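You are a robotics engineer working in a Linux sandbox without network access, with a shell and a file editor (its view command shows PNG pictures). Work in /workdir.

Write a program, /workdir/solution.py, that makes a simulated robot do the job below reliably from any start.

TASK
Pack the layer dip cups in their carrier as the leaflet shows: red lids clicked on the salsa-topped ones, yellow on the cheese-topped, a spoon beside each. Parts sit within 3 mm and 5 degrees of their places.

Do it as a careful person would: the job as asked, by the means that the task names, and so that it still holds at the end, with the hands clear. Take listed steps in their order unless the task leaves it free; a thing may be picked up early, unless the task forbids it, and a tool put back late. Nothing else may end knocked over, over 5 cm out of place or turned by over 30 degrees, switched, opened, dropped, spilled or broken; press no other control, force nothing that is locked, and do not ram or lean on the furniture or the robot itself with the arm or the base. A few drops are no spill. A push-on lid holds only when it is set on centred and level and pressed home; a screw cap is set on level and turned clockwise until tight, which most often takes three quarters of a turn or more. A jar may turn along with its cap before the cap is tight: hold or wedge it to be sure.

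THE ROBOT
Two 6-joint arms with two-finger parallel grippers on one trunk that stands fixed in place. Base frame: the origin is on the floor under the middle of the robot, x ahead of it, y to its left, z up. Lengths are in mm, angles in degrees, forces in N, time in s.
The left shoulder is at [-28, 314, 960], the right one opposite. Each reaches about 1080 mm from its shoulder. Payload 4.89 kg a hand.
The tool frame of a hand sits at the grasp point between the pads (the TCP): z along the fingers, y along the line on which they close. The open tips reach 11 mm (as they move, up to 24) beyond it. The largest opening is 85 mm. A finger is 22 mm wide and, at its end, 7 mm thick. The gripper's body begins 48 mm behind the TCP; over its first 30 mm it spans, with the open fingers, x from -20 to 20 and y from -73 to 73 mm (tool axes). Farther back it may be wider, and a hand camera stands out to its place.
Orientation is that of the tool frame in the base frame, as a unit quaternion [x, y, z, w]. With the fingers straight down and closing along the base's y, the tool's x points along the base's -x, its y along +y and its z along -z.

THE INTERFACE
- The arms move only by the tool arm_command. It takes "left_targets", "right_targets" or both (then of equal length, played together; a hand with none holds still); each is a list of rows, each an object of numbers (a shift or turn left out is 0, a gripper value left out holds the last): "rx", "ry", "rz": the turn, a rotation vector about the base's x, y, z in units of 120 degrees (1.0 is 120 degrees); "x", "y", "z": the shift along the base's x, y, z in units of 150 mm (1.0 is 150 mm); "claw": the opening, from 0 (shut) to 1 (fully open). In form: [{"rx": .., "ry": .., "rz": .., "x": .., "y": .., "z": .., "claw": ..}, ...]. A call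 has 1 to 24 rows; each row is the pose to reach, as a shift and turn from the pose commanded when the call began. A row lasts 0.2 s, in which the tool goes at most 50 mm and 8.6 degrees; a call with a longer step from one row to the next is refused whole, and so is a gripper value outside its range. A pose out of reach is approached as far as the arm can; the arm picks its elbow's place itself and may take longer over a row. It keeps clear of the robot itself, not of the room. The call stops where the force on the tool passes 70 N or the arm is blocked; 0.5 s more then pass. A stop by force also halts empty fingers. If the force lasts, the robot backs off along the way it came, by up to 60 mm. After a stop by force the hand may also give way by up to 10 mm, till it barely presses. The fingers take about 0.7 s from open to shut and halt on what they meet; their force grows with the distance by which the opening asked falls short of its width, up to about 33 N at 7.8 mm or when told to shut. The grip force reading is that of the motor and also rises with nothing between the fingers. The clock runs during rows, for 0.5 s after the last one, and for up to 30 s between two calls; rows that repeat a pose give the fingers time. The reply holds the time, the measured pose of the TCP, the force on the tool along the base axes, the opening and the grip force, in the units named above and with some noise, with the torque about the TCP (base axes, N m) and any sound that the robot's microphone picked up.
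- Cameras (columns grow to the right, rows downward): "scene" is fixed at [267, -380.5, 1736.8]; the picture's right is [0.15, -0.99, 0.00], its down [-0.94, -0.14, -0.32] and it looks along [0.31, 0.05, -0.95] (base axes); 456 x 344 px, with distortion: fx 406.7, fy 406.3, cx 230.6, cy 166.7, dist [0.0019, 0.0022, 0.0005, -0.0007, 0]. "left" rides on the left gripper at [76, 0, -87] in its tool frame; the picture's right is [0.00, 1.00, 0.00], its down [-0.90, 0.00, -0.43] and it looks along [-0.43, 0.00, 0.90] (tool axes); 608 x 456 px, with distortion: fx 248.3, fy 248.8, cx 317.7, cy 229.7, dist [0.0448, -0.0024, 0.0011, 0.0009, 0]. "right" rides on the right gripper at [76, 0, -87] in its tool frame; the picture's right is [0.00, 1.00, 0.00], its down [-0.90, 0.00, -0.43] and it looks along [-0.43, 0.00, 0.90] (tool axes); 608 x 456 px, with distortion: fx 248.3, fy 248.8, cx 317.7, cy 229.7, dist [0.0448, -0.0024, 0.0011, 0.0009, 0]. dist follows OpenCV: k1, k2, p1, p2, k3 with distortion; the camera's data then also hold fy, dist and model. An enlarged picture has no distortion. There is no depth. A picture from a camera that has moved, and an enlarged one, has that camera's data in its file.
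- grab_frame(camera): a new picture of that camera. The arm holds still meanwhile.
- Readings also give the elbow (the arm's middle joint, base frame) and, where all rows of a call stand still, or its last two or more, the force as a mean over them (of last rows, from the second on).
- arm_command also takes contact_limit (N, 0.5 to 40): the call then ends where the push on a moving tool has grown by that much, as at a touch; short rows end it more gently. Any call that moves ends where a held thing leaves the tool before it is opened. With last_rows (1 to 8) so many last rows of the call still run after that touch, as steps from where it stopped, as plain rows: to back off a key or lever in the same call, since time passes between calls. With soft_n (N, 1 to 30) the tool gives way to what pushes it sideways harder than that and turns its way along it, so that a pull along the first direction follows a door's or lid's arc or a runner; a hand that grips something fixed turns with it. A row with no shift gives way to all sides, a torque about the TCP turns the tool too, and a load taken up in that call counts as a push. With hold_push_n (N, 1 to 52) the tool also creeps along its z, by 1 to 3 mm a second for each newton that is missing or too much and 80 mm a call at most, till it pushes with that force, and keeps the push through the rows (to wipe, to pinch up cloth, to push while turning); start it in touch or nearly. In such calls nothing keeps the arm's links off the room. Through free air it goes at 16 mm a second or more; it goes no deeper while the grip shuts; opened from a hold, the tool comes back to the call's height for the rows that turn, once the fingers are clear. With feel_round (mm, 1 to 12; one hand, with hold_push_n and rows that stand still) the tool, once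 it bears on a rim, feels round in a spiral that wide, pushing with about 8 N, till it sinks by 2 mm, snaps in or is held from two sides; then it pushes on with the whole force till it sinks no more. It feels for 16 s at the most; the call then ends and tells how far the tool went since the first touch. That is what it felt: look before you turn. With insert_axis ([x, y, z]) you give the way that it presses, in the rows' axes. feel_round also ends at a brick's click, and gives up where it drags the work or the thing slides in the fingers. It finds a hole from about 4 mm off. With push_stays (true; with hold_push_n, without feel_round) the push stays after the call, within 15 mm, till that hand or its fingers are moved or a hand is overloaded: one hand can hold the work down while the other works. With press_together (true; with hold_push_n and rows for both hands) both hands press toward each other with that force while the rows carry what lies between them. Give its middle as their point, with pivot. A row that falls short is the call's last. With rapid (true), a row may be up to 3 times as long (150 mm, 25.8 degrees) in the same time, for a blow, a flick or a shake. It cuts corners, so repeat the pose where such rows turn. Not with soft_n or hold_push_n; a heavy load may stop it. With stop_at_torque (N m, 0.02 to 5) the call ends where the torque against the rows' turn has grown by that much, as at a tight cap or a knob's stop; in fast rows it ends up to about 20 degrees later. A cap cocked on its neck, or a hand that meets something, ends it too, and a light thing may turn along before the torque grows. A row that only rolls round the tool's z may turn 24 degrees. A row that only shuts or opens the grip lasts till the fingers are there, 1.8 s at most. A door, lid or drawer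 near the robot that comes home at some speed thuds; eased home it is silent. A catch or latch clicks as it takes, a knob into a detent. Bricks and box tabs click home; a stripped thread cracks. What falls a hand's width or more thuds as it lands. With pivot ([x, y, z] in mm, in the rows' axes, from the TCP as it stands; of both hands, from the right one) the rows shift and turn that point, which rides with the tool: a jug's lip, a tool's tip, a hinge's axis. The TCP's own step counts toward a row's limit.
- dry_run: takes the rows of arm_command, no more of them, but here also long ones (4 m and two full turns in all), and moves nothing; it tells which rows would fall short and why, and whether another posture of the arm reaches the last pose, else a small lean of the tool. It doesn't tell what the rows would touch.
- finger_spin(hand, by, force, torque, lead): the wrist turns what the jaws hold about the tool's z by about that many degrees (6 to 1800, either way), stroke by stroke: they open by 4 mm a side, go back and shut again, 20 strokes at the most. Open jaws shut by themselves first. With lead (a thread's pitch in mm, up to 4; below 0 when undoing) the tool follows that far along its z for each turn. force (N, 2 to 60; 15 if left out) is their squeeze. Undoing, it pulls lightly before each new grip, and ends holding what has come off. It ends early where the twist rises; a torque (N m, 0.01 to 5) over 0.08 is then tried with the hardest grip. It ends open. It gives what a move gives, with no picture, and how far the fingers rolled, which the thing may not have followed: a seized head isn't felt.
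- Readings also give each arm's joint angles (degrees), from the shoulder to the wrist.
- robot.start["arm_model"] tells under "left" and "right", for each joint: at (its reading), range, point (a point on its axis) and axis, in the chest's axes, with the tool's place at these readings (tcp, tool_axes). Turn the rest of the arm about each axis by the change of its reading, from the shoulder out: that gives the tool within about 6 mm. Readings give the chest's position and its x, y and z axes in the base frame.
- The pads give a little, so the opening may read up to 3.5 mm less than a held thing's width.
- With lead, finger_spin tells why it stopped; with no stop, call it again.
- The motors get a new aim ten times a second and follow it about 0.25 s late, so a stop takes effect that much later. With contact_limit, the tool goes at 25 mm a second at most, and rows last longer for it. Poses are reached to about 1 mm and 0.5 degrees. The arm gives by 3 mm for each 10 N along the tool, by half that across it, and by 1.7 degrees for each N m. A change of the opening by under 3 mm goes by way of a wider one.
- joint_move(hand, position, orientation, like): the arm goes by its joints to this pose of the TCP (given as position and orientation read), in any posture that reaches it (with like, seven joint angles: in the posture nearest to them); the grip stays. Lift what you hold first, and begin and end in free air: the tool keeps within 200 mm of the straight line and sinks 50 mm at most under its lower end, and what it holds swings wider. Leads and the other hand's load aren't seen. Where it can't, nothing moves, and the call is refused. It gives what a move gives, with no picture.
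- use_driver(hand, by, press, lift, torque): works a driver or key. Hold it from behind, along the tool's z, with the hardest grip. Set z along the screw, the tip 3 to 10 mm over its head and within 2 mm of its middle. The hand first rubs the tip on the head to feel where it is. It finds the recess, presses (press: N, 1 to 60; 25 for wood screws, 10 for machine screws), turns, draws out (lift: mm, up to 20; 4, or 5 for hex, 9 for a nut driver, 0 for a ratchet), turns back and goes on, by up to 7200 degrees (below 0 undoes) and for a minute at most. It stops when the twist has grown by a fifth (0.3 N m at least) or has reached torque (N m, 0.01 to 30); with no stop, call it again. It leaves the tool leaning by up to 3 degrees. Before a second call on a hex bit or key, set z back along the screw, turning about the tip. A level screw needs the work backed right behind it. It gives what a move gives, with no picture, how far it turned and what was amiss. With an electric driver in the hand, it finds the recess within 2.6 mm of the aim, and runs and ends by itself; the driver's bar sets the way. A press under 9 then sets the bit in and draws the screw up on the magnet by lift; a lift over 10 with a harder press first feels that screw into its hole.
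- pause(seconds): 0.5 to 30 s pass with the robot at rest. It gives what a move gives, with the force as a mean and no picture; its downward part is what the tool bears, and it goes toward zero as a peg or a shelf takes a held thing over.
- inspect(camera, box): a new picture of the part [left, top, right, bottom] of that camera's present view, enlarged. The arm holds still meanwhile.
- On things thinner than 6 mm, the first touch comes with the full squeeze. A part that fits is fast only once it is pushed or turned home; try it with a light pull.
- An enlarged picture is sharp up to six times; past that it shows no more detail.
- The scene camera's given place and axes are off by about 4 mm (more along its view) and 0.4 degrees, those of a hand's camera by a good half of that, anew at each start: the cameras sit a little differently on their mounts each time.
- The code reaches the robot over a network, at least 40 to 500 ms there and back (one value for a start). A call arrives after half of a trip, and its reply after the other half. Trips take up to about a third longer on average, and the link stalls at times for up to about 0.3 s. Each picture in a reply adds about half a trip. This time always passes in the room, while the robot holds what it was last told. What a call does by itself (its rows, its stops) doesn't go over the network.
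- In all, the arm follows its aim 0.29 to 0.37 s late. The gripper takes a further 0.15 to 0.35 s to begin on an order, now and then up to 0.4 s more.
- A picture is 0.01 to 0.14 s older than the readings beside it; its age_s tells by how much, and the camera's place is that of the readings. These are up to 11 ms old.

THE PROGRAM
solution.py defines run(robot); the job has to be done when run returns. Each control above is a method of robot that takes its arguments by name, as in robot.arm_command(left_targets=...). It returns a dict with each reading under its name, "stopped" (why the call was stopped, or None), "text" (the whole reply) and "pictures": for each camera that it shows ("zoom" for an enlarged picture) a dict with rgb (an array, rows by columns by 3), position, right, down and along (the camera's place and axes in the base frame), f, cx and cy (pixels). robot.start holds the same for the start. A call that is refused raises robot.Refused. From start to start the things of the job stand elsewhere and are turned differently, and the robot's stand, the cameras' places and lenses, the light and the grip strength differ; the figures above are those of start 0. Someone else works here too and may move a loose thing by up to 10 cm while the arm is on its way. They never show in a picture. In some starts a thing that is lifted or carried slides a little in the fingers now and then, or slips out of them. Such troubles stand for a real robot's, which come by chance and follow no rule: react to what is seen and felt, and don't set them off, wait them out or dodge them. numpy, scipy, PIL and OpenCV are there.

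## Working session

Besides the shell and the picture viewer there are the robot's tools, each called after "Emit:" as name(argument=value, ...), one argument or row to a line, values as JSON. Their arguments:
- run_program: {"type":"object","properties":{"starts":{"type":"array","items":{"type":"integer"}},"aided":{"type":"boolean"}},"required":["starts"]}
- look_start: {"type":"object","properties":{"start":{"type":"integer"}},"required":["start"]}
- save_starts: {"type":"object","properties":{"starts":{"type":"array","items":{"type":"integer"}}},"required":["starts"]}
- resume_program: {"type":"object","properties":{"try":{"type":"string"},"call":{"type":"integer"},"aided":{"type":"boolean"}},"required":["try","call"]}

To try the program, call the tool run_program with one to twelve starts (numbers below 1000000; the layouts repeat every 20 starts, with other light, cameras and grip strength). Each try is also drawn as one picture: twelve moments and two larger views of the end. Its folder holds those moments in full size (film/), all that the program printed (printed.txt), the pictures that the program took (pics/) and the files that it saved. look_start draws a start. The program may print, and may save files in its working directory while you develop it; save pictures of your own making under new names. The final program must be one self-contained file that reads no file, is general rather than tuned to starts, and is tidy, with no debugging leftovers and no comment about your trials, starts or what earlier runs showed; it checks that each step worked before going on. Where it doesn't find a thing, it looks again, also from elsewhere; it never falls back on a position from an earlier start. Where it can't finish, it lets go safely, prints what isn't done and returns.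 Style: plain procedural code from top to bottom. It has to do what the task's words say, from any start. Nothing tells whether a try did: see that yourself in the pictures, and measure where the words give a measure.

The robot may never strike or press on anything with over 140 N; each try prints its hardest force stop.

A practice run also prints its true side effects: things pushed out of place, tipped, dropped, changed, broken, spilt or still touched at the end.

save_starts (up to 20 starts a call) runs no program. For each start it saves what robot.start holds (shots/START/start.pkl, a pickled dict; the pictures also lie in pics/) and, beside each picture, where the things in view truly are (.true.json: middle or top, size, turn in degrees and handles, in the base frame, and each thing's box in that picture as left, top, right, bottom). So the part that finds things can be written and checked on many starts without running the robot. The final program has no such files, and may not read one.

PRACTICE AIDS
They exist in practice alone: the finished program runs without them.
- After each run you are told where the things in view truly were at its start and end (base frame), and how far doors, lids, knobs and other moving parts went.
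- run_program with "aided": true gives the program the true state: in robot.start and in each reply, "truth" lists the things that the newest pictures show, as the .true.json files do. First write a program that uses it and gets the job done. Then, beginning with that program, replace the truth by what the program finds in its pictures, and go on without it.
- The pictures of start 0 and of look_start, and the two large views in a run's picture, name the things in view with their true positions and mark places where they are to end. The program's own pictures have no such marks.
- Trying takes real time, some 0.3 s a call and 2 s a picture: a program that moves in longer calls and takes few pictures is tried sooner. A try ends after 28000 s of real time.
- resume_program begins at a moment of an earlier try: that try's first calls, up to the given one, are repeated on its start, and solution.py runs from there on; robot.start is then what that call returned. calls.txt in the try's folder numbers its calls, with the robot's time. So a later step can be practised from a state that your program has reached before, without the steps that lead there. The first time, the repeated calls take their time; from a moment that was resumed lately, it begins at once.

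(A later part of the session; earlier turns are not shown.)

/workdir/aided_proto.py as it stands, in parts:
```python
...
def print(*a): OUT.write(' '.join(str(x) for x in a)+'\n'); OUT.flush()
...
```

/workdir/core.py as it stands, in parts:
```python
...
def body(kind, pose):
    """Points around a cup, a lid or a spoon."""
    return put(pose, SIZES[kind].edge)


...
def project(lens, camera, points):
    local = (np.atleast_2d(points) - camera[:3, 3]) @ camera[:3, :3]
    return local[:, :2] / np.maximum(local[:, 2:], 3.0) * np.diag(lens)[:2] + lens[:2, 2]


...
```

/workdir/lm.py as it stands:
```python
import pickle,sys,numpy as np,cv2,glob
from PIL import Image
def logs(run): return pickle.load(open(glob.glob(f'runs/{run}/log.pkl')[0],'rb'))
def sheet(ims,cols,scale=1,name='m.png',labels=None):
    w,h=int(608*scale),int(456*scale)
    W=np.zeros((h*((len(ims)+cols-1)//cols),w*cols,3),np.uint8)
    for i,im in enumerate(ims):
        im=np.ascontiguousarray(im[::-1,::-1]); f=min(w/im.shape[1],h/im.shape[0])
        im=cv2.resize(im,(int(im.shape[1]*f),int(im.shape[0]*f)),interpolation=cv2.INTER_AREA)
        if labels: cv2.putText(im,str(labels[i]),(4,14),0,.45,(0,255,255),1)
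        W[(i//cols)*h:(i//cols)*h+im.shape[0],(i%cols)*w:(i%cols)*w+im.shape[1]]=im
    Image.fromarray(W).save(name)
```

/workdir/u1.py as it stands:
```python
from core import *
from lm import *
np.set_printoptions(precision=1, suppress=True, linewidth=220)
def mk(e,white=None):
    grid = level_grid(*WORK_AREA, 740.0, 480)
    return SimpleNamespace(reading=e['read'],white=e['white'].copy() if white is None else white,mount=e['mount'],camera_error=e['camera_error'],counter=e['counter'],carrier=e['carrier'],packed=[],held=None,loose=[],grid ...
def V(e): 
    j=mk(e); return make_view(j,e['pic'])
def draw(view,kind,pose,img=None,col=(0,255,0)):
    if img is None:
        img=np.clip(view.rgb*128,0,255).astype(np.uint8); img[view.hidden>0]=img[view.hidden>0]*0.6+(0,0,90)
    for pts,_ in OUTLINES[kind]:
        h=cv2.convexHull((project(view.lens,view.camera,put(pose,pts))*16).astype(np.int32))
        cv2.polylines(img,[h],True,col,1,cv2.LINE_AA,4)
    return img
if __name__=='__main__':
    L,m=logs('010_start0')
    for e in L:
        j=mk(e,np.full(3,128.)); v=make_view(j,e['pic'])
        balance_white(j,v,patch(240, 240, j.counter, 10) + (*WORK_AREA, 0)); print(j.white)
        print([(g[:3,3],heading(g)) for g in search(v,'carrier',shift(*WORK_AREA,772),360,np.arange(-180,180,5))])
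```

```bash
cd /workdir && cat > tr.py <<'E'
import sys,re
run,a,b=sys.argv[1],float(sys.argv[2]),float(sys.argv[3])
for l in open(f'runs/{run}/out.txt'):
    try: t=float(l[:6])
    except: print(l[:150],end=''); continue
    s=l[6:].strip()
    if not a<=t<=b or s.startswith(('settle','fit carrier','wall','fit rack')): continue
    if s.startswith('fit') and ('-f' not in sys.argv): continue
    s=s.replace('(right hand): the force on the tool changed by as much as was asked; the commanded pose now lies on the row\'s line, as far along as the tool got','touch')
    s=re.sub(r'(\d)\.\d\b(?=[ \]])',r'\1',s) if not s.startswith(('skin','held','fit')) else s
    print(int(t),re.sub(r' +',' ',s)[:135])
E
python tr.py 016_start0 55 480
```

```text
55 look_around salsa cup <[ 484 -163. 740] h30 l0.0>
58 skin salsa cup [567.3 -8.5 776.6 82.4 110.3] share 0.00 err [ 21.3 198.5 2.6] truetilt 0 n4000 pic24
58 -> False
58 -> False
58 fetch_round salsa cup
58 choose <[ 544 -207 799] h30 l0.0>
58 close_in salsa cup <[ 544 -207 799] h30 l0.0> 70
79 -> True
79 take salsa cup <[ 545 -206 740] h30 l0.0>
83 -> True gap 50.4
83 -> True
83 seat_cup <[-40. 39. -28.] h-0 l0.0>
87 DROP salsa cup 0 <[ 545 -208 905] h30 l27.5>
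87 NOTE heard: thud [-0.7, -0.5, -1]
90 STUCK dropped
90 put_back
92 look_around salsa cup <[ 545 -206 740] h30 l0.0>
95 skin salsa cup [ 478.8 -207.6 763.5 181.4 85.2] share 0.91 err [0.8 0.4 0.5] truetilt 85 n4000 pic28
95 fetch_round salsa cup
95 choose <[ 453 -208 765] h1 l12.0>
95 close_in salsa cup <[ 453 -208 765] h1 l12.0> 70
103 skin salsa cup [ 478. -207.1 763.5 -179.6 85.2] share 0.72 err [-0. 0.9 0.5] truetilt 85 n1 pic29
113 skin salsa cup [ 476.8 -207.2 763.5 -178.4 85.2] share 0.60 err [-1.2 0.8 0.5] truetilt 85 n1 pic30
113 look_around salsa cup <[ 511 -206 760] h-180 l85.2>
117 skin salsa cup [ 482.3 -205.5 775.4 182.8 107.6] share 0.70 err [ 4.3 2.5 12.4] truetilt 85 n4000 pic31
117 -> False
117 -> False
117 fetch_round salsa cup
117 choose <[ 458 -206 767] h3 l0.0>
117 close_in salsa cup <[ 458 -206 767] h3 l0.0> 70
125 skin salsa cup [ 477.5 -207.9 763.5 -179.1 85.2] share 0.75 err [-0.5 0.1 0.5] truetilt 85 n1 pic32
125 -> False
125 -> False
125 fetch_round salsa cup
125 choose <[ 452 -208 765] h1 l12.0>
125 close_in salsa cup <[ 452 -208 765] h1 l12.0> 70
130 skin salsa cup [ 477.9 -207.2 763.5 -179.8 85.2] share 0.72 err [-0.1 0.8 0.5] truetilt 85 n1 pic33
141 skin salsa cup [ 476.9 -208.1 763.5 -179.5 85.2] share 0.60 err [-1.1 -0.1 0.5] truetilt 85 n1 pic34
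141 look_around salsa cup <[ 511 -207 760] h-180 l85.2>
145 skin salsa cup [ 482.5 -204.4 775.2 183.7 107.1] share 0.70 err [ 4.5 3.6 12.2] truetilt 85 n4000 pic35
145 -> False
145 -> False
145 fetch_round salsa cup
145 choose <[ 458 -206. 767] h4 l0.0>
145 close_in salsa cup <[ 458 -206. 767] h4 l0.0> 70
154 skin salsa cup [ 477.5 -207.7 763.5 -177.6 85.2] share 0.75 err [-0.5 0.3 0.5] truetilt 85 n1 pic36
154 -> False
154 -> False
154 fetch_round salsa cup
154 choose <[ 452 -208 765] h2 l12.0>
154 close_in salsa cup <[ 452 -208 765] h2 l12.0> 70
158 skin salsa cup [ 477.7 -207.9 763.5 -178.4 85.2] share 0.72 err [-0.3 0.1 0.5] truetilt 85 n1 pic37
169 skin salsa cup [ 477. -207.5 763.5 -178.4 85.2] share 0.60 err [-1. 0.5 0.5] truetilt 85 n1 pic38
169 look_around salsa cup <[ 511 -206 760] h-178 l85.2>
173 skin salsa cup [ 481.7 -210.6 774.9 178.7 106.3] share 0.70 err [ 3.7 -2.6 11.9] truetilt 85 n4000 pic39
173 -> False
173 -> False
173 fetch_round salsa cup
173 choose <[ 457 -210. 767] h-1 l12.0>
173 close_in salsa cup <[ 457 -210. 767] h-1 l12.0> 70
180 skin salsa cup [ 477.9 -207.1 763.5 180.8 85.2] share 0.72 err [-0.1 0.9 0.5] truetilt 85 n1 pic40
180 -> False
180 -> False
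180 fetch_round salsa cup
180 choose <[ 452 -207 765] h1 l12.0>
180 close_in salsa cup <[ 452 -207 765] h1 l12.0> 70
184 skin salsa cup [ 478. -206.7 763.5 -179.8 85.2] share 0.73 err [0. 1.3 0.5] truetilt 85 n1 pic41
195 skin salsa cup [ 477.6 -206.8 763.5 -172.7 85.2] share 0.60 err [-0.4 1.2 0.5] truetilt 85 n1 pic42
195 look_around salsa cup <[ 511 -206 760] h-180 l85.2>
199 skin salsa cup [ 481.5 -204. 775.4 182.3 107.5] share 0.70 err [ 3.5 4. 12.4] truetilt 85 n4000 pic43
199 -> False
199 -> False
199 fetch_round salsa cup
199 choose <[ 457 -204 767] h2 l0.0>
199 close_in salsa cup <[ 457 -204 767] h2 l0.0> 70
207 skin salsa cup [ 478. -207.4 763.5 -180. 85.2] share 0.75 err [0. 0.6 0.5] truetilt 85 n1 pic44
207 -> False
207 -> False
207 pack salsa cup <[-40. -39. -28.] h-0 l0.0>
207 fetch_round salsa cup
207 choose <[ 453 -207 765] h-0 l12.0>
207 close_in salsa cup <[ 453 -207 765] h-0 l12.0> 70
211 skin salsa cup [ 477.8 -207.7 763.5 180.1 85.2] share 0.72 err [-0.2 0.3 0.5] truetilt 85 n1 pic45
222 skin salsa cup [ 476.8 -207.7 763.5 -177.9 85.2] share 0.60 err [-1.2 0.3 0.5] truetilt 85 n1 pic46
222 look_around salsa cup <[ 511 -207 760] h-180 l85.2>
226 skin salsa cup [ 481.6 -204.6 775.8 181.8 108.5] share 0.71 err [ 3.6 3.4 12.8] truetilt 85 n4000 pic47
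226 -> False
226 -> False
226 fetch_round salsa cup
226 choose <[ 457 -205 767] h2 l0.0>
226 close_in salsa cup <[ 457 -205 767] h2 l0.0> 70
235 skin salsa cup [ 478.2 -207.8 763.5 -180.2 85.2] share 0.75 err [0.2 0.2 0.5] truetilt 85 n1 pic48
235 -> False
235 -> False
235 fetch_round salsa cup
235 choose <[ 453 -207 765] h-0 l12.0>
235 close_in salsa cup <[ 453 -207 765] h-0 l12.0> 70
239 skin salsa cup [ 477.8 -206.9 763.5 180.4 85.2] share 0.72 err [-0.2 1.1 0.5] truetilt 85 n1 pic49
250 skin salsa cup [ 476.8 -207.4 763.5 -178.5 85.2] share 0.60 err [-1.2 0.6 0.5] truetilt 85 n1 pic50
250 look_around salsa cup <[ 511 -206 760] h-180 l85.2>
255 skin salsa cup [ 477.8 -207.7 763.5 180.9 85.2] share 0.65 err [-0.2 0.3 0.5] truetilt 85 n4000 pic51
255 -> False
255 -> False
255 fetch_round salsa cup
255 choose <[ 452 -208. 765] h1 l12.0>
255 close_in salsa cup <[ 452 -208. 765] h1 l12.0> 70
263 skin salsa cup [ 477.9 -207.2 763.5 -179.4 85.2] share 0.72 err [-0.1 0.8 0.5] truetilt 85 n1 pic52
274 skin salsa cup [ 476.8 -207.7 763.5 -177.7 85.2] share 0.60 err [-1.2 0.3 0.5] truetilt 85 n1 pic53
274 look_around salsa cup <[ 511 -206 760] h-179 l85.2>
278 skin salsa cup [ 482. -209.7 773.8 179.5 103.9] share 0.70 err [ 4. -1.7 10.8] truetilt 85 n4000 pic54
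278 -> False
278 -> False
278 fetch_round salsa cup
278 choose <[ 457 -209 767] h-1 l12.0>
278 close_in salsa cup <[ 457 -209 767] h-1 l12.0> 70
284 skin salsa cup [ 477.8 -207.2 763.5 180.7 85.2] share 0.73 err [-0.2 0.8 0.5] truetilt 85 n1 pic55
295 skin salsa cup [ 477.5 -207.8 763.5 -180.2 85.2] share 0.65 err [-0.5 0.2 0.5] truetilt 85 n1 pic56
300 skin salsa cup [ 504.2 -195.6 763.5 176.4 85.2] share 0.37 err [26.2 12.4 0.5] truetilt 85 n1 pic57
300 look_around salsa cup <[ 511 -207 760] h180 l85.2>
305 skin salsa cup [ 481. -206.4 772. 180.9 100.3] share 0.80 err [3. 1.6 9. ] truetilt 85 n4000 pic58
305 -> False
305 -> False
305 fetch_round salsa cup
305 choose <[ 456 -206 767] h1 l0.0>
305 close_in salsa cup <[ 456 -206 767] h1 l0.0> 70
311 skin salsa cup [ 477.6 -206.8 763.5 -179.1 85.2] share 0.74 err [-0.4 1.2 0.5] truetilt 85 n1 pic59
322 skin salsa cup [ 477.8 -208.2 763.5 -180.7 85.2] share 0.69 err [-0.2 -0.2 0.5] truetilt 85 n1 pic60
327 skin salsa cup [ 482.9 -191.9 776.6 193.2 110.4] share 0.51 err [ 4.9 16.1 13.6] truetilt 85 n1 pic61
327 look_around salsa cup <[ 511 -208 760] h179 l85.2>
332 skin salsa cup [ 480.6 -206.3 770.3 182.1 96.9] share 0.83 err [2.6 1.7 7.3] truetilt 85 n4000 pic62
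332 -> False
332 -> False
332 fetch_round salsa cup
332 choose <[ 455 -207 767] h2 l0.0>
332 close_in salsa cup <[ 455 -207 767] h2 l0.0> 70
339 skin salsa cup [ 477.9 -206.7 763.5 -178.2 85.2] share 0.74 err [-0.1 1.3 0.5] truetilt 85 n1 pic63
350 skin salsa cup [ 477.9 -206.7 763.5 -177.5 85.2] share 0.68 err [-0.1 1.3 0.5] truetilt 85 n1 pic64
356 skin salsa cup [ 485.5 -193.5 778.1 -174.1 114.4] share 0.44 err [ 7.5 14.5 15.1] truetilt 85 n1 pic65
356 look_around salsa cup <[ 511 -205 760] h-177 l85.2>
361 skin salsa cup [ 481.3 -205.6 771.7 182.1 99.7] share 0.81 err [3.3 2.4 8.7] truetilt 85 n4000 pic66
361 -> False
361 -> False
361 fetch_round salsa cup
361 choose <[ 456 -206 767] h2 l0.0>
361 close_in salsa cup <[ 456 -206 767] h2 l0.0> 70
366 skin salsa cup [ 477.7 -207.2 763.5 -179.2 85.2] share 0.75 err [-0.3 0.8 0.5] truetilt 85 n1 pic67
377 skin salsa cup [ 478.1 -208.7 763.5 -181.1 85.2] share 0.69 err [ 0.1 -0.7 0.5] truetilt 85 n1 pic68
383 skin salsa cup [ 483. -193.6 777.1 190.8 111.8] share 0.53 err [ 5. 14.4 14.1] truetilt 85 n1 pic69
383 look_around salsa cup <[ 511 -209 760] h179 l85.2>
388 skin salsa cup [ 480.9 -206.6 770.4 181.6 97.1] share 0.81 err [2.9 1.4 7.4] truetilt 85 n4000 pic70
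388 -> False
388 -> False
388 fetch_round salsa cup
388 choose <[ 456 -207 767] h2 l0.0>
388 close_in salsa cup <[ 456 -207 767] h2 l0.0> 70
394 skin salsa cup [ 477.4 -208.4 763.5 -179.4 85.2] share 0.74 err [-0.6 -0.4 0.5] truetilt 85 n1 pic71
405 skin salsa cup [ 477.8 -206.9 763.5 -177.7 85.2] share 0.68 err [-0.2 1.1 0.5] truetilt 85 n1 pic72
410 skin salsa cup [ 501. -203.3 763.5 -200.2 85.2] share 0.37 err [23. 4.7 0.5] truetilt 85 n1 pic73
410 look_around salsa cup <[ 511 -205 760] h-178 l85.2>
415 skin salsa cup [ 481.1 -205.9 771.8 181.1 99.8] share 0.81 err [3.1 2.1 8.8] truetilt 85 n4000 pic74
415 -> False
415 -> False
415 fetch_round salsa cup
415 choose <[ 456 -206 767] h1 l0.0>
415 close_in salsa cup <[ 456 -206 767] h1 l0.0> 70
423 skin salsa cup [ 477.8 -207. 763.5 -178.7 85.2] share 0.75 err [-0.2 1. 0.5] truetilt 85 n1 pic75
434 skin salsa cup [ 478.1 -207.9 763.5 -180. 85.2] share 0.69 err [0.1 0.1 0.5] truetilt 85 n1 pic76
439 skin salsa cup [ 484.2 -192.3 777.6 185.3 112.9] share 0.47 err [ 6.2 15.7 14.6] truetilt 85 n1 pic77
439 look_around salsa cup <[ 512. -207 760] h180 l85.2>
444 skin salsa cup [ 480.2 -206.6 770. 182.3 96.4] share 0.81 err [2.2 1.4 7. ] truetilt 85 n4000 pic78
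444 -> False
444 -> False
444 pack cheese cup <[ 40. 39. -28.] h-0 l0.0>
444 fetch_round cheese cup
444 choose <[ 572 -144 799] h30 l0.0>
444 close_in cheese cup <[ 572 -144 799] h30 l0.0> 70
466 -> True
466 take cheese cup <[ 573 -141 740] h30 l0.0>
470 -> True gap 50.5
470 -> True
470 seat_cup <[ 40. 39. -28.] h-0 l0.0>
475 DROP cheese cup 0 <[ 604. -187 949] h30 l23.3>
475 NOTE heard: thud [0.4, -1.0, 0]
479 STUCK dropped
479 put_back
```

```bash
cd /workdir && cat > show.py <<'E'
from u1 import *
import sys
ims=[];lab=[];cache={}
for a in sys.argv[1:]:
    if '_' in a: run=a; L,m=logs(run); continue
    e=L[int(a)]; v=V(e); img=np.clip(v.rgb*128,0,255).astype(np.uint8); img[v.hidden>0]=img[v.hidden>0]*0.8+(0,0,50)
    for f in e.get('fits',[]):
        if f[2]>.5 and f[0]!='carrier': draw(v,f[0],f[1],img,(0,255,0))
    for k,P,sh in e.get('skins',[]):
        h=cv2.convexHull((project(v.lens,v.camera,body(k,P))*16).astype(np.int32)); cv2.polylines(img,[h],True,(0,255,255),1,cv2.LINE_AA,4)
    ims.append(img); lab.append(a)
sheet(ims,2 if len(ims) in (2,4) else 3,.75,labels=lab)
E
python show.py 016_start0 28 29 30 31 57 61
cat > tr.py <<'E'
import sys,re
run,a,b=sys.argv[1],float(sys.argv[2]),float(sys.argv[3]); out=[]
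for l in open(f'runs/{run}/out.txt'):
    try: t=float(l[:6])
    except: print(l[:150],end=''); continue
    s=l[6:].strip()
    if not a<=t<=b or s.startswith(('settle','fit carrier','wall','fit rack','-> ','choose','fetch_','seat_','put_back')): continue
    if s.startswith('fit') and ('-f' not in sys.argv): continue
    s=re.sub(r'stopped in row \d+ \(right hand\): the force on the tool changed.*got','touch',s)
    s=re.sub(r'(\d)\.\d?(?=[ \]>])',r'\1',s)
    s=re.sub(r'(salsa|cheese) cup|(red|yellow) lid|share|true|[<>]','',s).replace('[ ','[').replace(' ]',']')
    if s.startswith('pack'): s='\nPACK '+l[6:].strip()[5:16]
    if s.startswith('look_around'): s='around'
    out.append(f"{int(t)} "+re.sub(r' +',' ',s)[:100].replace('[ ','['))
print(' | '.join(out))
E
python tr.py 016_start1 55 330
```

```text
60 DROP 0 [609 -116 950] h30 l39 | 60 NOTE heard: thud [-0.7, 0.7, -0] | 64 STUCK dropped | 65 around | 68 skin [593 -68 774 -34 180] 0.03 err [4 18 0] tilt 0 n4000 pic25 | 68 survey [345 -290 1290] h-0 l9  | 75 skin [554 -63 781 309 159] 0.00 err [-34 23 7] tilt 0 n4000 pic32 | 75 skin [732 -260 834 179 120] 0.57 err [-72 -161 60] tilt 0 n4000 pic34 | 75 skin [591 -8 774 175 0] 0.53 err [2 78 0] tilt 0 n4000 pic35 | 75 close_in [588 -86 799] h15 l0 70 | 104 take [588 -87 740] h15 l0 | 118 held [-0 -0 58] [0 0 0] gap 50 err [-0 -0 0] tilt 0 pic40 | 122 NOTE touch [0.9, 0.0, 0] | 126 lower 0.30 | 130 check_packed [-40 39 -28] h-0 l0 | 130 
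PACK salsa cup < | 130 close_in [803 -97 799] h45 l0 70 | 149 take [805 -98 740] h45 l0 | 157 DROP 0 [789 -132 948] h45 l34 | 157 NOTE heard: thud [1.4, 0.1, 0] | 161 STUCK dropped | 163 around | 165 skin [803 -180 781 19 154] 0.82 err [10 -15 3] tilt 41 n4000 pic45 | 165 close_in [813 -177 762] h20 l0 70 | 172 skin [803 -176 774 -6 180] 0.55 err [10 -11 -4] tilt 41 n1 pic46 | 172 around | 176 skin [763 -251 796 -21 0] 0.46 err [-29 13 18] tilt 0 n4000 pic47 | 176 close_in [793 -180 799] h45 l0 70 | 183 around | 183 skin [773 -256 841 176 85] 0.62 err [-19 8 63] tilt 0 n4000 pic49 | 183 close_in [748 -254 843] h-3 l0 70 | 190 skin [752 -256 855 179 100] 0.61 err [-40 7 77] tilt 0 n1 pic50 | 190 around | 190 skin [769 -257 800 180 85] 0.51 err [-24 6 22] tilt 0 n4000 pic51 | 190 survey [345 -290 1290] h-0 l9  | 198 skin [380 -205 777 71 172] 0.00 err [-412 -40 -0] tilt 41 n4000 pic58 | 198 skin [730 -264 843 55 180] 0.33 err [-62 -0 65] tilt 0 n4000 pic60 | 198 skin [601 0 778 227 41] 0.56 err [-191 165 0] tilt 41 n4000 pic61 | 198 survey [560 -250 1200] h-0 l15  | 218 skin [192 -108 774 55 0] 0.00 err [-600 56 -4] tilt 41 n4000 pic64 | 218 skin [447 113 779 97 34] 0.00 err [-345 278 1] tilt 41 n4000 pic65 | 218 skin [469 -96 778 82 118] 0.00 err [-323 68 0] tilt 41 n4000 pic67 | 218 skin [451 125 763 124 85] 0.00 err [-341 290 -15] tilt 41 n4000 pic68 | 218 skin [778 -263 775 175 63] 0.38 err [-14 0 -2] tilt 0 n4000 pic70 | 218 skin [609 -13 774 4 0] 0.32 err [-183 151 -4] tilt 41 n4000 pic71 | 218 survey [480 -80 1220] h-25 l5  | 239 skin [352 -67 779 61 165] 0.00 err [-440 97 1] tilt 41 n4000 pic74 | 239 skin [545 35 774 -14 0] 0.23 err [-247 200 -4] tilt 41 n4000 pic75 | 239 skin [734 -235 844 178 115] 0.34 err [-59 28 66] tilt 0 n4000 pic77 | 239 skin [400 -277 763 245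 85] 0.00 err [-393 -13 -15] tilt 0 n4000 pic78 | 239 skin [749 -249 821 180 111] 0.43 err [-43 14 43] tilt 0 n4000 pic79 | 239 skin [786 -158 776 286 52] 0.71 err [-6 6 -1] tilt 41 n4000 pic80 | 239 skin [743 -244 831 181 112] 0.48 err [-49 19 53] tilt 0 n4000 pic81 | 239 close_in [792 -177 791] h107 l0 70 | 267 skin [792 -164 778 -88 42] 0.57 err [-0 0 0] tilt 41 n1 pic82 | 267 around | 270 skin [780 -260 808 -24 0] 0.33 err [-12 3 30] tilt 0 n4000 pic83 | 270 survey [345 -290 1290] h-0 l9  | 277 skin [325 -82 775 108 108] 0.00 err [-467 82 -2] tilt 41 n4000 pic86 | 277 skin [208 -77 779 163 121] 0.00 err [-584 87 1] tilt 41 n4000 pic87 | 277 skin [388 -197 775 161 108] 0.00 err [-404 -32 -2] tilt 41 n4000 pic90 | 277 skin [740 -264 832 131 172] 0.32 err [-52 -0 54] tilt 0 n4000 pic92 | 277 skin [598 -1 779 229 37] 0.57 err [-194 163 1] tilt 41 n4000 pic93 | 277 survey [560 -250 1200] h-0 l15  | 298 skin [470 -88 763 102 85] 0.00 err [-322 76 -15] tilt 41 n4000 pic96 | 298 skin [189 -202 778 169 116] 0.00 err [-603 -37 0] tilt 41 n4000 pic97 | 298 skin [401 -191 781 190 126] 0.00 err [-391 -26 3] tilt 41 n4000 pic99 | 298 skin [397 -243 776 162 110] 0.00 err [-395 20 -1] tilt 0 n4000 pic100 | 298 skin [778 -262 775 177 64] 0.39 err [-14 1 -2] tilt 0 n4000 pic102 | 298 skin [608 -12 774 190 0] 0.30 err [-184 152 -4] tilt 41 n4000 pic103 | 298 survey [480 -80 1220] h-25 l5  | 320 skin [325 -67 781 104 157] 0.00 err [-467 97 3] tilt 41 n4000 pic106 | 320 skin [637 9 774 7 180] 0.08 err [-155 174 -4] tilt 41 n4000 pic107 | 320 skin [758 -277 791 136 42] 0.27 err [-34 -13 13] tilt 0 n4000 pic109 | 320 skin [431 -28 763 158 85] 0.00 err [-361 136 -15] tilt 41 n4000 pic110 | 320 skin [761 -254 796 388 113] 0.00 err [-31 9 18] tilt 0 n4000 pic111 | 320 skin [735 -136 778 350 167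] 0.00 err [-57 28 0] tilt 41 n4000 pic112 | 320 skin [790 -155 775 285 58] 0.71 err [-2 9 -2] tilt 41 n4000 pic113 | 320 close_in [796 -176 788] h105 l0 70
```

View /workdir/m.png

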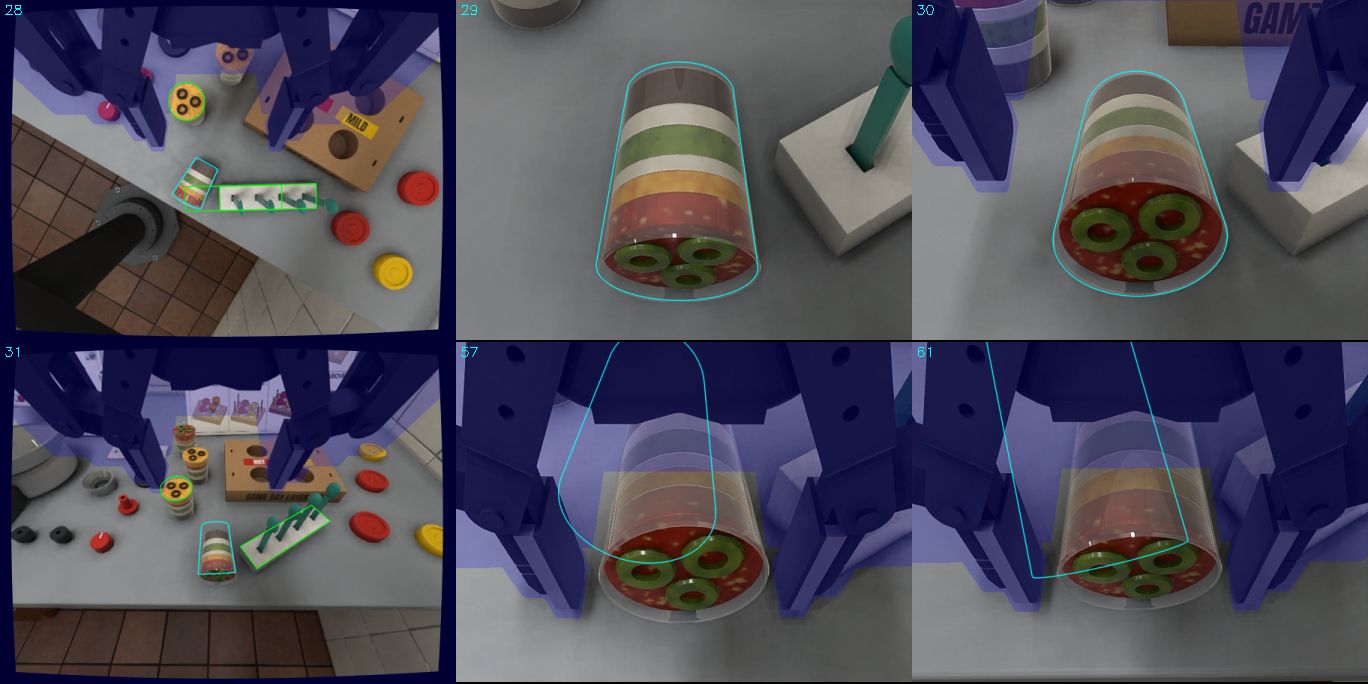

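```bash
cd /workdir && python - <<'E'
import glob,re
n=0
for d in sorted(glob.glob('runs/01[2-5]*')):
    try: L=open(d+'/out.txt').read().split('\n')
    except: continue
    n+=1; kind=''; 
    for i,l in enumerate(L):
        b=l[6:].strip()
        if b.startswith('pack '): kind=b[5:15].split('<')[0]; seen=0
        if b.startswith('take '): tk=float(l[:6])
        if ('held thing left' in b or 'not holding' in b) and not seen:
            seen=1
            nh=[x for x in L[i:i+4] if 'not holding' in x]
            print(d[5:],kind,f't+{float(l[:6])-tk:.1f}',nh[0][6:].strip()[18:] if nh else '', [x[6:].strip()[:12] for x in L if 'CHECK' in x], [x[6:].strip()[:40] for x in L[i-1:i+3] if 'heard' in x])
print(n)
E
grep -h CHECK runs/013*/out.txt runs/012*/out.txt | grep BAD | cut -c1-200
```

```text
012_start15 salsa cup  t+3.9  ['CHECK BAD wo'] []
013_start3 cheese cup t+4.4 gap 0.1 at [771.0, -79.3, 951.1] ['CHECK BAD wo'] []
013_start3 yellow lid t+2.4  ['CHECK BAD wo'] []
013_start7 spoon  t+3.1 gap 0.0 at [444.3, -389.2, 876.6] ['CHECK ok wor'] []
014_start21 cheese cup t+2.5  ['CHECK BAD wo'] []
014_start23 yellow lid t+7.5 gap 0.0 at [719.8, -308.6, 951.1] ['CHECK BAD wo'] ['NOTE heard: thud [0.2, -0.5, 0.3]']
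014_start30 spoon  t+3.7 gap 0.1 at [391.0, -276.4, 877.2] ['CHECK ok wor'] []
015_start15 spoon  t+1.5  ['CHECK ok wor'] []
015_start23 cheese cup t+2.5  ['CHECK BAD wo'] []
015_start23 yellow lid t+4.4 gap 3.2 at [758.3, -449.4, 949.8] ['CHECK BAD wo'] []
37
 800.4 CHECK BAD worst 77.6 tilt 3 [('mild dip cup', [793.0, -20.0, 763.0], 85), ('mild dip cup', 40.0, -39.0), ('yellow cup lid', 40.0, -39.0)]
 573.8 CHECK BAD worst 77.3 tilt 2 [('tasting spoon', -97.0, 39.0, array([-77.3,  -1.7,   0. ]), 2, 0.0)]
 504.9 CHECK BAD worst 282.3 tilt 3 [('tasting spoon', -97.0, 39.0, array([-238.7,  -10.3,    0. ]), 3, 18.0), ('tasting spoon', -97.0, -39.0, array([-160.7,  -11.7,    0. ]), 3, 18.0), ('tasting spoo
 635.3 CHECK BAD worst 78.3 tilt 3 [('hot dip cup', -40.0, -39.0, array([77.7,  1.7,  0. ]), 0, 0), ('red cup lid', -40.0, -39.0, array([77.7,  1.7,  0. ]), 0, 0), ('tasting spoon', 97.0, -39.0, array
 722.2 CHECK BAD worst 78.7 tilt 3 [('hot dip cup', -40.0, 39.0, array([-78.7,   0.7,   0. ]), 0, 0), ('red cup lid', -40.0, 39.0, array([-78.7,   0.7,   0. ]), 0, 0)]
```

```bash
cd /workdir && for s in 0 1 2 4; do echo "== $s"; grep -E "DROP|set_right|STUCK|take |-> (True|False) gap|pack [a-z]+ (cup|lid)|held |left the tool|heard: [^s]" runs/016_start$s/out.txt | grep -v "STUCK dropped" | grep -v spoon | sed -E 's/ +/ /g; s/(<\[)[^>]*\] /</; s/\.[0-9]+//g; s/held .*gap/held/; s/NOTE //; s/\[[^]]*\]$//' | awk '{printf "%s | ", substr($0,1,60)}' | cut -c1-2600; echo; done
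```

```text
== 0
 35 pack salsa cup <h-0 l0> |  79 take salsa cup <h30 l0> |  83 -> True gap 50 |  87 DROP salsa cup 0 <h30 l27> |  87 heard: thud  |  207 pack salsa cup <h-0 l0> |  444 pack cheese cup <h-0 l0> |  466 take cheese cup <h30 l0> |  470 -> True gap 50 |  475 DROP cheese cup 0 <h30 l23> |  475 heard: thud  |  531 take cheese cup <h30 l0> |  535 -> True gap 50 |  546 held 50 err [ 0 -0. 0] truetilt 0 pic91 |  556 pack cheese cup <h-0 l0> |  813 pack yellow lid <h-0 l0> |  837 take yellow lid <h60 l0> |  841 -> True gap 58 |  845 DROP yellow lid 0 <h60 l50> |  879 take yellow lid <h60 l0> |  883 -> True gap 57 |  883 set_right |  936 take yellow lid <h1 l90> |  940 -> True gap 58 |  940 set_right |  995 take yellow lid <h30 l0> |  999 -> True gap 57 | 1010 held 57 err [-0 0 0] truetilt 0 pic145 | 1049 -> True gap 3 | 1058 held 3 err [0 0 0] truetilt 0 dyaw -0 pic153 | 1063 held 3 err [-0. 0 1] truetilt 0 dyaw -0 pic154 | 1108 -> True gap 3 | 1117 held 3 err [-0. 0 0] truetilt 1 dyaw -0 pic162 | 1123 held 3 err [-0 0 0] truetilt 1 dyaw -0 pic163 | 1131 held 3 err [-0 0 1. ] truetilt 0 dyaw -1 pic164 | 1177 -> True gap 3 | 1185 held 3 err [ 0. -0 0] truetilt 0 dyaw 0 pic172 | 1190 held 3 err [-0 -0 0] truetilt 0 dyaw 0 pic173 | 1235 -> True gap 3 | 1243 held 2 err [0 1 0] truetilt 1 dyaw -0 pic181 | 1246 held 2 err [0 0 0] truetilt 1 dyaw -0 pic182 | 

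== 1
 30 pack salsa cup <h-0 l0> |  51 take salsa cup <h30 l0> |  55 -> True gap 50 |  60 DROP salsa cup 0 <h30 l39> |  60 heard: thud  |  104 take salsa cup <h15 l0> |  108 -> True gap 50 |  118 held 50 err [-0 -0 0] truetilt 0 pic40 |  130 pack salsa cup <h-0 l0> |  149 take salsa cup <h45 l0> |  152 -> True gap 50 |  157 DROP salsa cup 0 <h45 l34> |  157 heard: thud  |  383 pack cheese cup <h-0 l0> |  403 take cheese cup <h30 l0> |  407 -> True gap 50 |  411 DROP cheese cup 0 <h30 l29> |  411 heard: thud  |  464 take cheese cup <h30 l0> |  468 -> True gap 50 |  479 held 50 err [-1 -0 0] truetilt 0 pic142 |  495 pack cheese cup <h-0 l0> |  717 pack red lid <h-0 l0> |  740 take red lid <h60 l0> |  744 -> True gap 57 |  748 DROP red lid 0 <h60 l61> |  787 take red lid <h45 l0> |  791 -> True gap 57 |  791 set_right |  857 pack yellow lid <h-0 l0> |  877 take yellow lid <h30 l0> |  881 -> True gap 57 |  886 DROP yellow lid 0 <h30 l44> |  886 heard: thud, thud  |  960 take yellow lid <h2 l61> |  964 -> False gap 74 | 1070 -> True gap 3 | 1079 held 3 err [-0 0 0] truetilt 1 dyaw -1 pic246 | 1081 held 3 err [-1 -0 0] truetilt 0 dyaw -1 pic247 | 1117 -> True gap 3 | 1125 held 3 err [-0 0 0] truetilt 1 dyaw -0 pic255 | 1127 held 3 err [-0 -0 0] truetilt 1 dyaw -0 pic256 | 1161 -> True gap 3 | 1170 held 3 err [-0 -0 -0] truetilt 1 dyaw -0 pic264 | 1176 held 3 err [-0 -0 0. ] truetilt 0 dyaw -0 pic265 | 1215 -> True gap 3 | 1223 held 3 err [-0 0 0] truetilt 1 dyaw -0 pic273 | 1226 held 3 err [-1 -0 1] truetilt 1 dyaw -0 pic274 | 1233 held 3 err [-0 0 1] truetilt 1 dyaw 0 pic275 | 1244 held 3 err [-1 0 0] truetilt 1 dyaw 0 pic276 | 1254 stopped in row 2 (right hand): it sank and bears again, | 

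== 2
 40 pack salsa cup <h-0 l0> |  72 take salsa cup <h30 l0> |  77 -> True gap 50 |  83 DROP salsa cup 0 <h30 l33> |  83 heard: thud  |  180 take salsa cup <h60 l0> |  185 -> True gap 51 |  197 held 51 err [-0 -0 0] truetilt 0 pic45 |  216 pack salsa cup <h-0 l0> |  239 take salsa cup <h75 l0> |  244 -> True gap 50 |  248 DROP salsa cup 0 <h75 l42> |  389 pack cheese cup <h-0 l0> |  430 take cheese cup <h30 l0> |  435 -> True gap 50 |  441 DROP cheese cup 0 <h30 l21> |  441 heard: thud  |  476 take cheese cup <h-164 l85> |  481 -> False gap 70 |  625 pack cheese cup <h-0 l0> |  669 take cheese cup <h-172 l85> |  674 -> True gap 50 |  674 set_right |  733 take cheese cup <h-140 l85> |  738 -> True gap 50 |  738 set_right |  792 take cheese cup <h30 l0> |  796 -> True gap 50 |  802 DROP cheese cup 0 <h30 l41> |  802 heard: thud  |  983 pack red lid <h-0 l0> | 1010 take red lid <h30 l0> | 1014 -> True gap 57 | 1019 DROP red lid 0 <h30 l40> | 1059 take red lid <h-0 l0> | 1064 -> True gap 57 | 1064 set_right | 1209 -> True gap 3 | 1236 held 3 err [-5. 0 -0] truetilt 5 dyaw 0 pic156 | 1248 held 3 err [-4 0. -1. ] truetilt 5 dyaw -0 pic157 | 1261 held 3 err [-4 -0 1] truetilt 5 dyaw 0 pic158 | 1276 held 3 err [-4 0 1] truetilt 6 dyaw 0 pic159 | 1328 -> True gap 3 | 1337 held 3 err [-0 -0 0] truetilt 1 dyaw 0 pic167 | 1340 held 3 err [-0 0 0] truetilt 0 dyaw 1 pic168 | 1387 -> True gap 3 | 1397 held 3 err [ 0 1. -0] truetilt 1 dyaw -1 pic176 | 1400 held 3 err [0. 0 0] truetilt 1 dyaw -1 pic177 | 1415 held 3 err [-0 0 0] truetilt 1 dyaw -1 pic178 | 1426 held 3 err [-0 1 0] truetilt 1 dyaw -1 pic179 | 1439 stopped in row 2 (right hand): it sank and bears again, | 1482 -> True gap 3 | 1492 held 3 err [-0 0 0] truetilt 1 dyaw 0 pic187 | 1494 held 3 err [-0 -0 0] truetilt 1 dyaw 0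 pic188 | 

== 4
 31 pack salsa cup <h-0 l0> |  55 take salsa cup <h30 l0> |  59 -> True gap 50 |  63 DROP salsa cup 0 <h30 l21> |  254 pack salsa cup <h-0 l0> |  455 pack cheese cup <h-0 l0> |  478 take cheese cup <h0 l0> |  482 -> True gap 50 |  487 DROP cheese cup 0 <h0 l38> |  487 heard: thud  |  518 take cheese cup <h30 l0> |  521 -> True gap 50 |  531 held 50 err [-0 0 0] truetilt 0 pic72 |  541 pack cheese cup <h-0 l0> |  579 take cheese cup <h60 l0> |  583 -> True gap 50 |  588 DROP cheese cup 0 <h60 l16> |  588 heard: thud  |  824 pack yellow lid <h-0 l0> |  846 take yellow lid <h30 l0> |  850 -> True gap 58 |  854 DROP yellow lid 0 <h30 l48> |  886 take yellow lid <h30 l0> |  890 -> True gap 57 |  901 held 57 err [ 0 0 -0] truetilt 0 pic124 |  938 -> True gap 3 |  948 held 3 err [-0 1 0] truetilt 1 dyaw 0 pic132 |  950 held 3 err [-0 0 0] truetilt 1 dyaw 0 pic133 |  987 -> True gap 3 |  996 held 3 err [ 0. 0 -1. ] truetilt 0 dyaw -1 pic141 | 1000 held 3 err [ 0 0 -0] truetilt 0 dyaw -1 pic142 | 1010 held 3 err [-0 1. 1. ] truetilt 0 dyaw -1 pic143 | 1044 -> True gap 3 | 1054 held 3 err [ 0 0 -0] truetilt 1 dyaw -1 pic151 | 1057 held 3 err [ 0 0 -0] truetilt 0 dyaw -1 pic152 | 1098 -> True gap 3 | 1106 held 3 err [-0 0 -0] truetilt 0 dyaw -1 pic160 | 1109 held 3 err [ 1. 0 -0] truetilt 1 dyaw -1 pic161 | 1121 held 3 err [-0 0 1. ] truetilt 1 dyaw -0 pic162 | 
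```

```bash
cd /workdir && python tr.py 016_start1 748 857 | cut -c1-1800; echo; python tr.py 016_start2 1019 1130 | cut -c1-1800; echo;  python tr.py 016_start2 441 500 | cut -c1-1500; echo; python tr.py 016_start2 630 800 | cut -c1-2000
```

```text
748 DROP 0 [684 -472 818] h60 l61 | 752 STUCK dropped | 753 around | 757 skin [632 -557 756 210 159] 0.07 err [0 1 9] tilt 0 n4000 pic174 | 757 close_in [666 -520 764] h60 l24 74 | 763 around | 763 skin [667 -523 747 207 180] 1.00 err [2 -1 -7] tilt 15 n4000 pic176 | 763 close_in [673 -517 764] h45 l45 74 | 769 skin [665 -521 747 -4 180] 1.00 err [0 0 -7] tilt 15 n1 pic177 | 780 skin [665 -521 747 9 180] 1.00 err [0 0 -7] tilt 15 n1 pic178 | 785 skin [664 -521 747 47 180] 1.00 err [-0 0 -7] tilt 15 n1 pic179 | 787 take [664 -521 754] h45 l0 | 791 set_right | 810 NOTE touch [0.7, -0.3, 1] | 818 close_in [608 -112 777] h-20 l45 74 | 825 skin [559 -97 767 -40 53] 0.96 err [4 -2 20] tilt 180 n1 pic180 | 825 close_in [566 -102 775] h-40 l45 74 | 828 skin [555 -95 747 -69 0] 1.00 err [0 -0 0] tilt 180 n1 pic181 | 828 close_in [555 -95 762] h30 l0 74 | 835 skin [554 -94 747 33 0] 1.00 err [-0 0 0] tilt 180 n1 pic182 | 835 close_in [561 -98 764] h-30 l45 74 | 840 skin [555 -94 747 -34 180] 1.00 err [0 0 0] tilt 180 n1 pic183 | 840 close_in [555 -94 762] h30 l0 74 | 845 skin [554 -94 747 19 0] 1.00 err [-0 0 0] tilt 180 n1 pic184 | 845 close_in [562 -98 764] h-30 l45 74 | 850 skin [555 -94 747 -27 180] 1.00 err [0 0 0] tilt 180 n1 pic185 | 850 close_in [555 -94 762] h30 l0 74

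1019 DROP 0 [545 -436 849] h30 l40 | 1023 STUCK dropped | 1025 around | 1029 skin [644 -398 747 324 180] 1.00 err [2 -0 0] tilt 180 n4000 pic132 | 1029 close_in [646 -398 763] h-0 l12 74 | 1038 skin [642 -398 747 82 180] 1.00 err [0 -0 0] tilt 180 n1 pic133 | 1051 skin [643 -397 747 -15 180] 1.00 err [1 0 0] tilt 180 n1 pic134 | 1057 skin [643 -397 747 -15 180] 1.00 err [1 0 0] tilt 180 n1 pic135 | 1059 take [643 -397 754] h-0 l0 | 1064 set_right | 1083 NOTE touch [-0.6, -0.1, 1] | 1089 close_in [560 -118 764] h-90 l45 74 | 1096 skin [538 -105 747 -74 180] 0.98 err [-0 -0 0] tilt 180 n1 pic136 | 1096 close_in [538 -105 762] h30 l0 74 | 1106 skin [538 -104 747 11 0] 1.00 err [-0 0 0] tilt 180 n1 pic137 | 1106 close_in [538 -113 764] h-90 l45 74 | 1115 skin [539 -105 747 -80 180] 0.98 err [0 -0 0] tilt 180 n1 pic138 | 1115 close_in [539 -105 762] h30 l0 74 | 1124 skin [539 -104 747 28 0] 1.00 err [0 0 0] tilt 180 n1 pic139 | 1124 close_in [539 -113 764] h-90 l45 74

441 DROP 0 [783 -276 949] h30 l21 | 441 NOTE heard: thud [0.5, -0.3, -0] | 445 STUCK dropped | 447 around | 450 skin [725 -284 808 190 85] 0.89 err [2 -1 14] tilt 84 n4000 pic75 | 450 close_in [701 -289 810] h11 l0 70 | 457 skin [720 -283 801 -169 85] 0.70 err [-2 -0 7] tilt 84 n1 pic76 | 466 skin [721 -282 795 -166 85] 0.67 err [-1 0 1] tilt 84 n1 pic77 | 472 skin [728 -278 783 -164 85] 0.65 err [5 4 -10] tilt 84 n1 pic78 | 476 take [761 -269 780] h-164 l85 | 479 NOTE not holding, gap 58 at [704.8, -284.9, 785] | 479 NOTE touch [0.1, 0.2, 0] | 481 close_in [704 -285 785] h16 l0 70 | 487 skin [733 -278 776 -173 105] 0.89 err [15 2 -18] tilt 85 n1 pic79 | 487 close_in [709 -280 770] h6 l0 70 | 492 skin [732 -279 779 -174 104] 0.89 err [14 1 -15] tilt 85 n1 pic80

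632 skin [731 -279 782 -171 105] 0.88 err [13 1 -12] tilt 85 n1 pic97 | 643 skin [718 -280 793 -174 85] 0.62 err [0 0 -1] tilt 85 n1 pic98 | 643 close_in [693 -283 795] h6 l0 70 | 650 skin [718 -280 795 -173 85] 0.70 err [0 0 0] tilt 85 n1 pic99 | 659 skin [717 -281 795 -175 85] 0.67 err [-0 -0 0] tilt 85 n1 pic100 | 666 skin [722 -280 785 -172 85] 0.63 err [4 0 -9] tilt 85 n1 pic101 | 669 take [756 -276 782] h-172 l85 | 674 set_right | 701 close_in [540 -126 765] h-140 l45 70 | 711 skin [559 -115 763 -140 85] 0.88 err [1 -0 1] tilt 84 n1 pic102 | 724 skin [559 -114 763 -140 85] 0.85 err [1 0 1] tilt 84 n1 pic103 | 730 skin [558 -114 763 -140 85] 0.84 err [0 0 1] tilt 84 n1 pic104 | 733 take [584 -92 760] h-140 l85 | 738 set_right | 760 NOTE touch [1.3, 0.3, 1] | 768 close_in [560 -150 799] h30 l0 70 | 792 take [559 -149 740] h30 l0
```

```bash
cd /workdir && python show.py 016_start2 133 134 136 137 016_start1 177 178 016_start0 132 135 136
```

```text
(no output)
```

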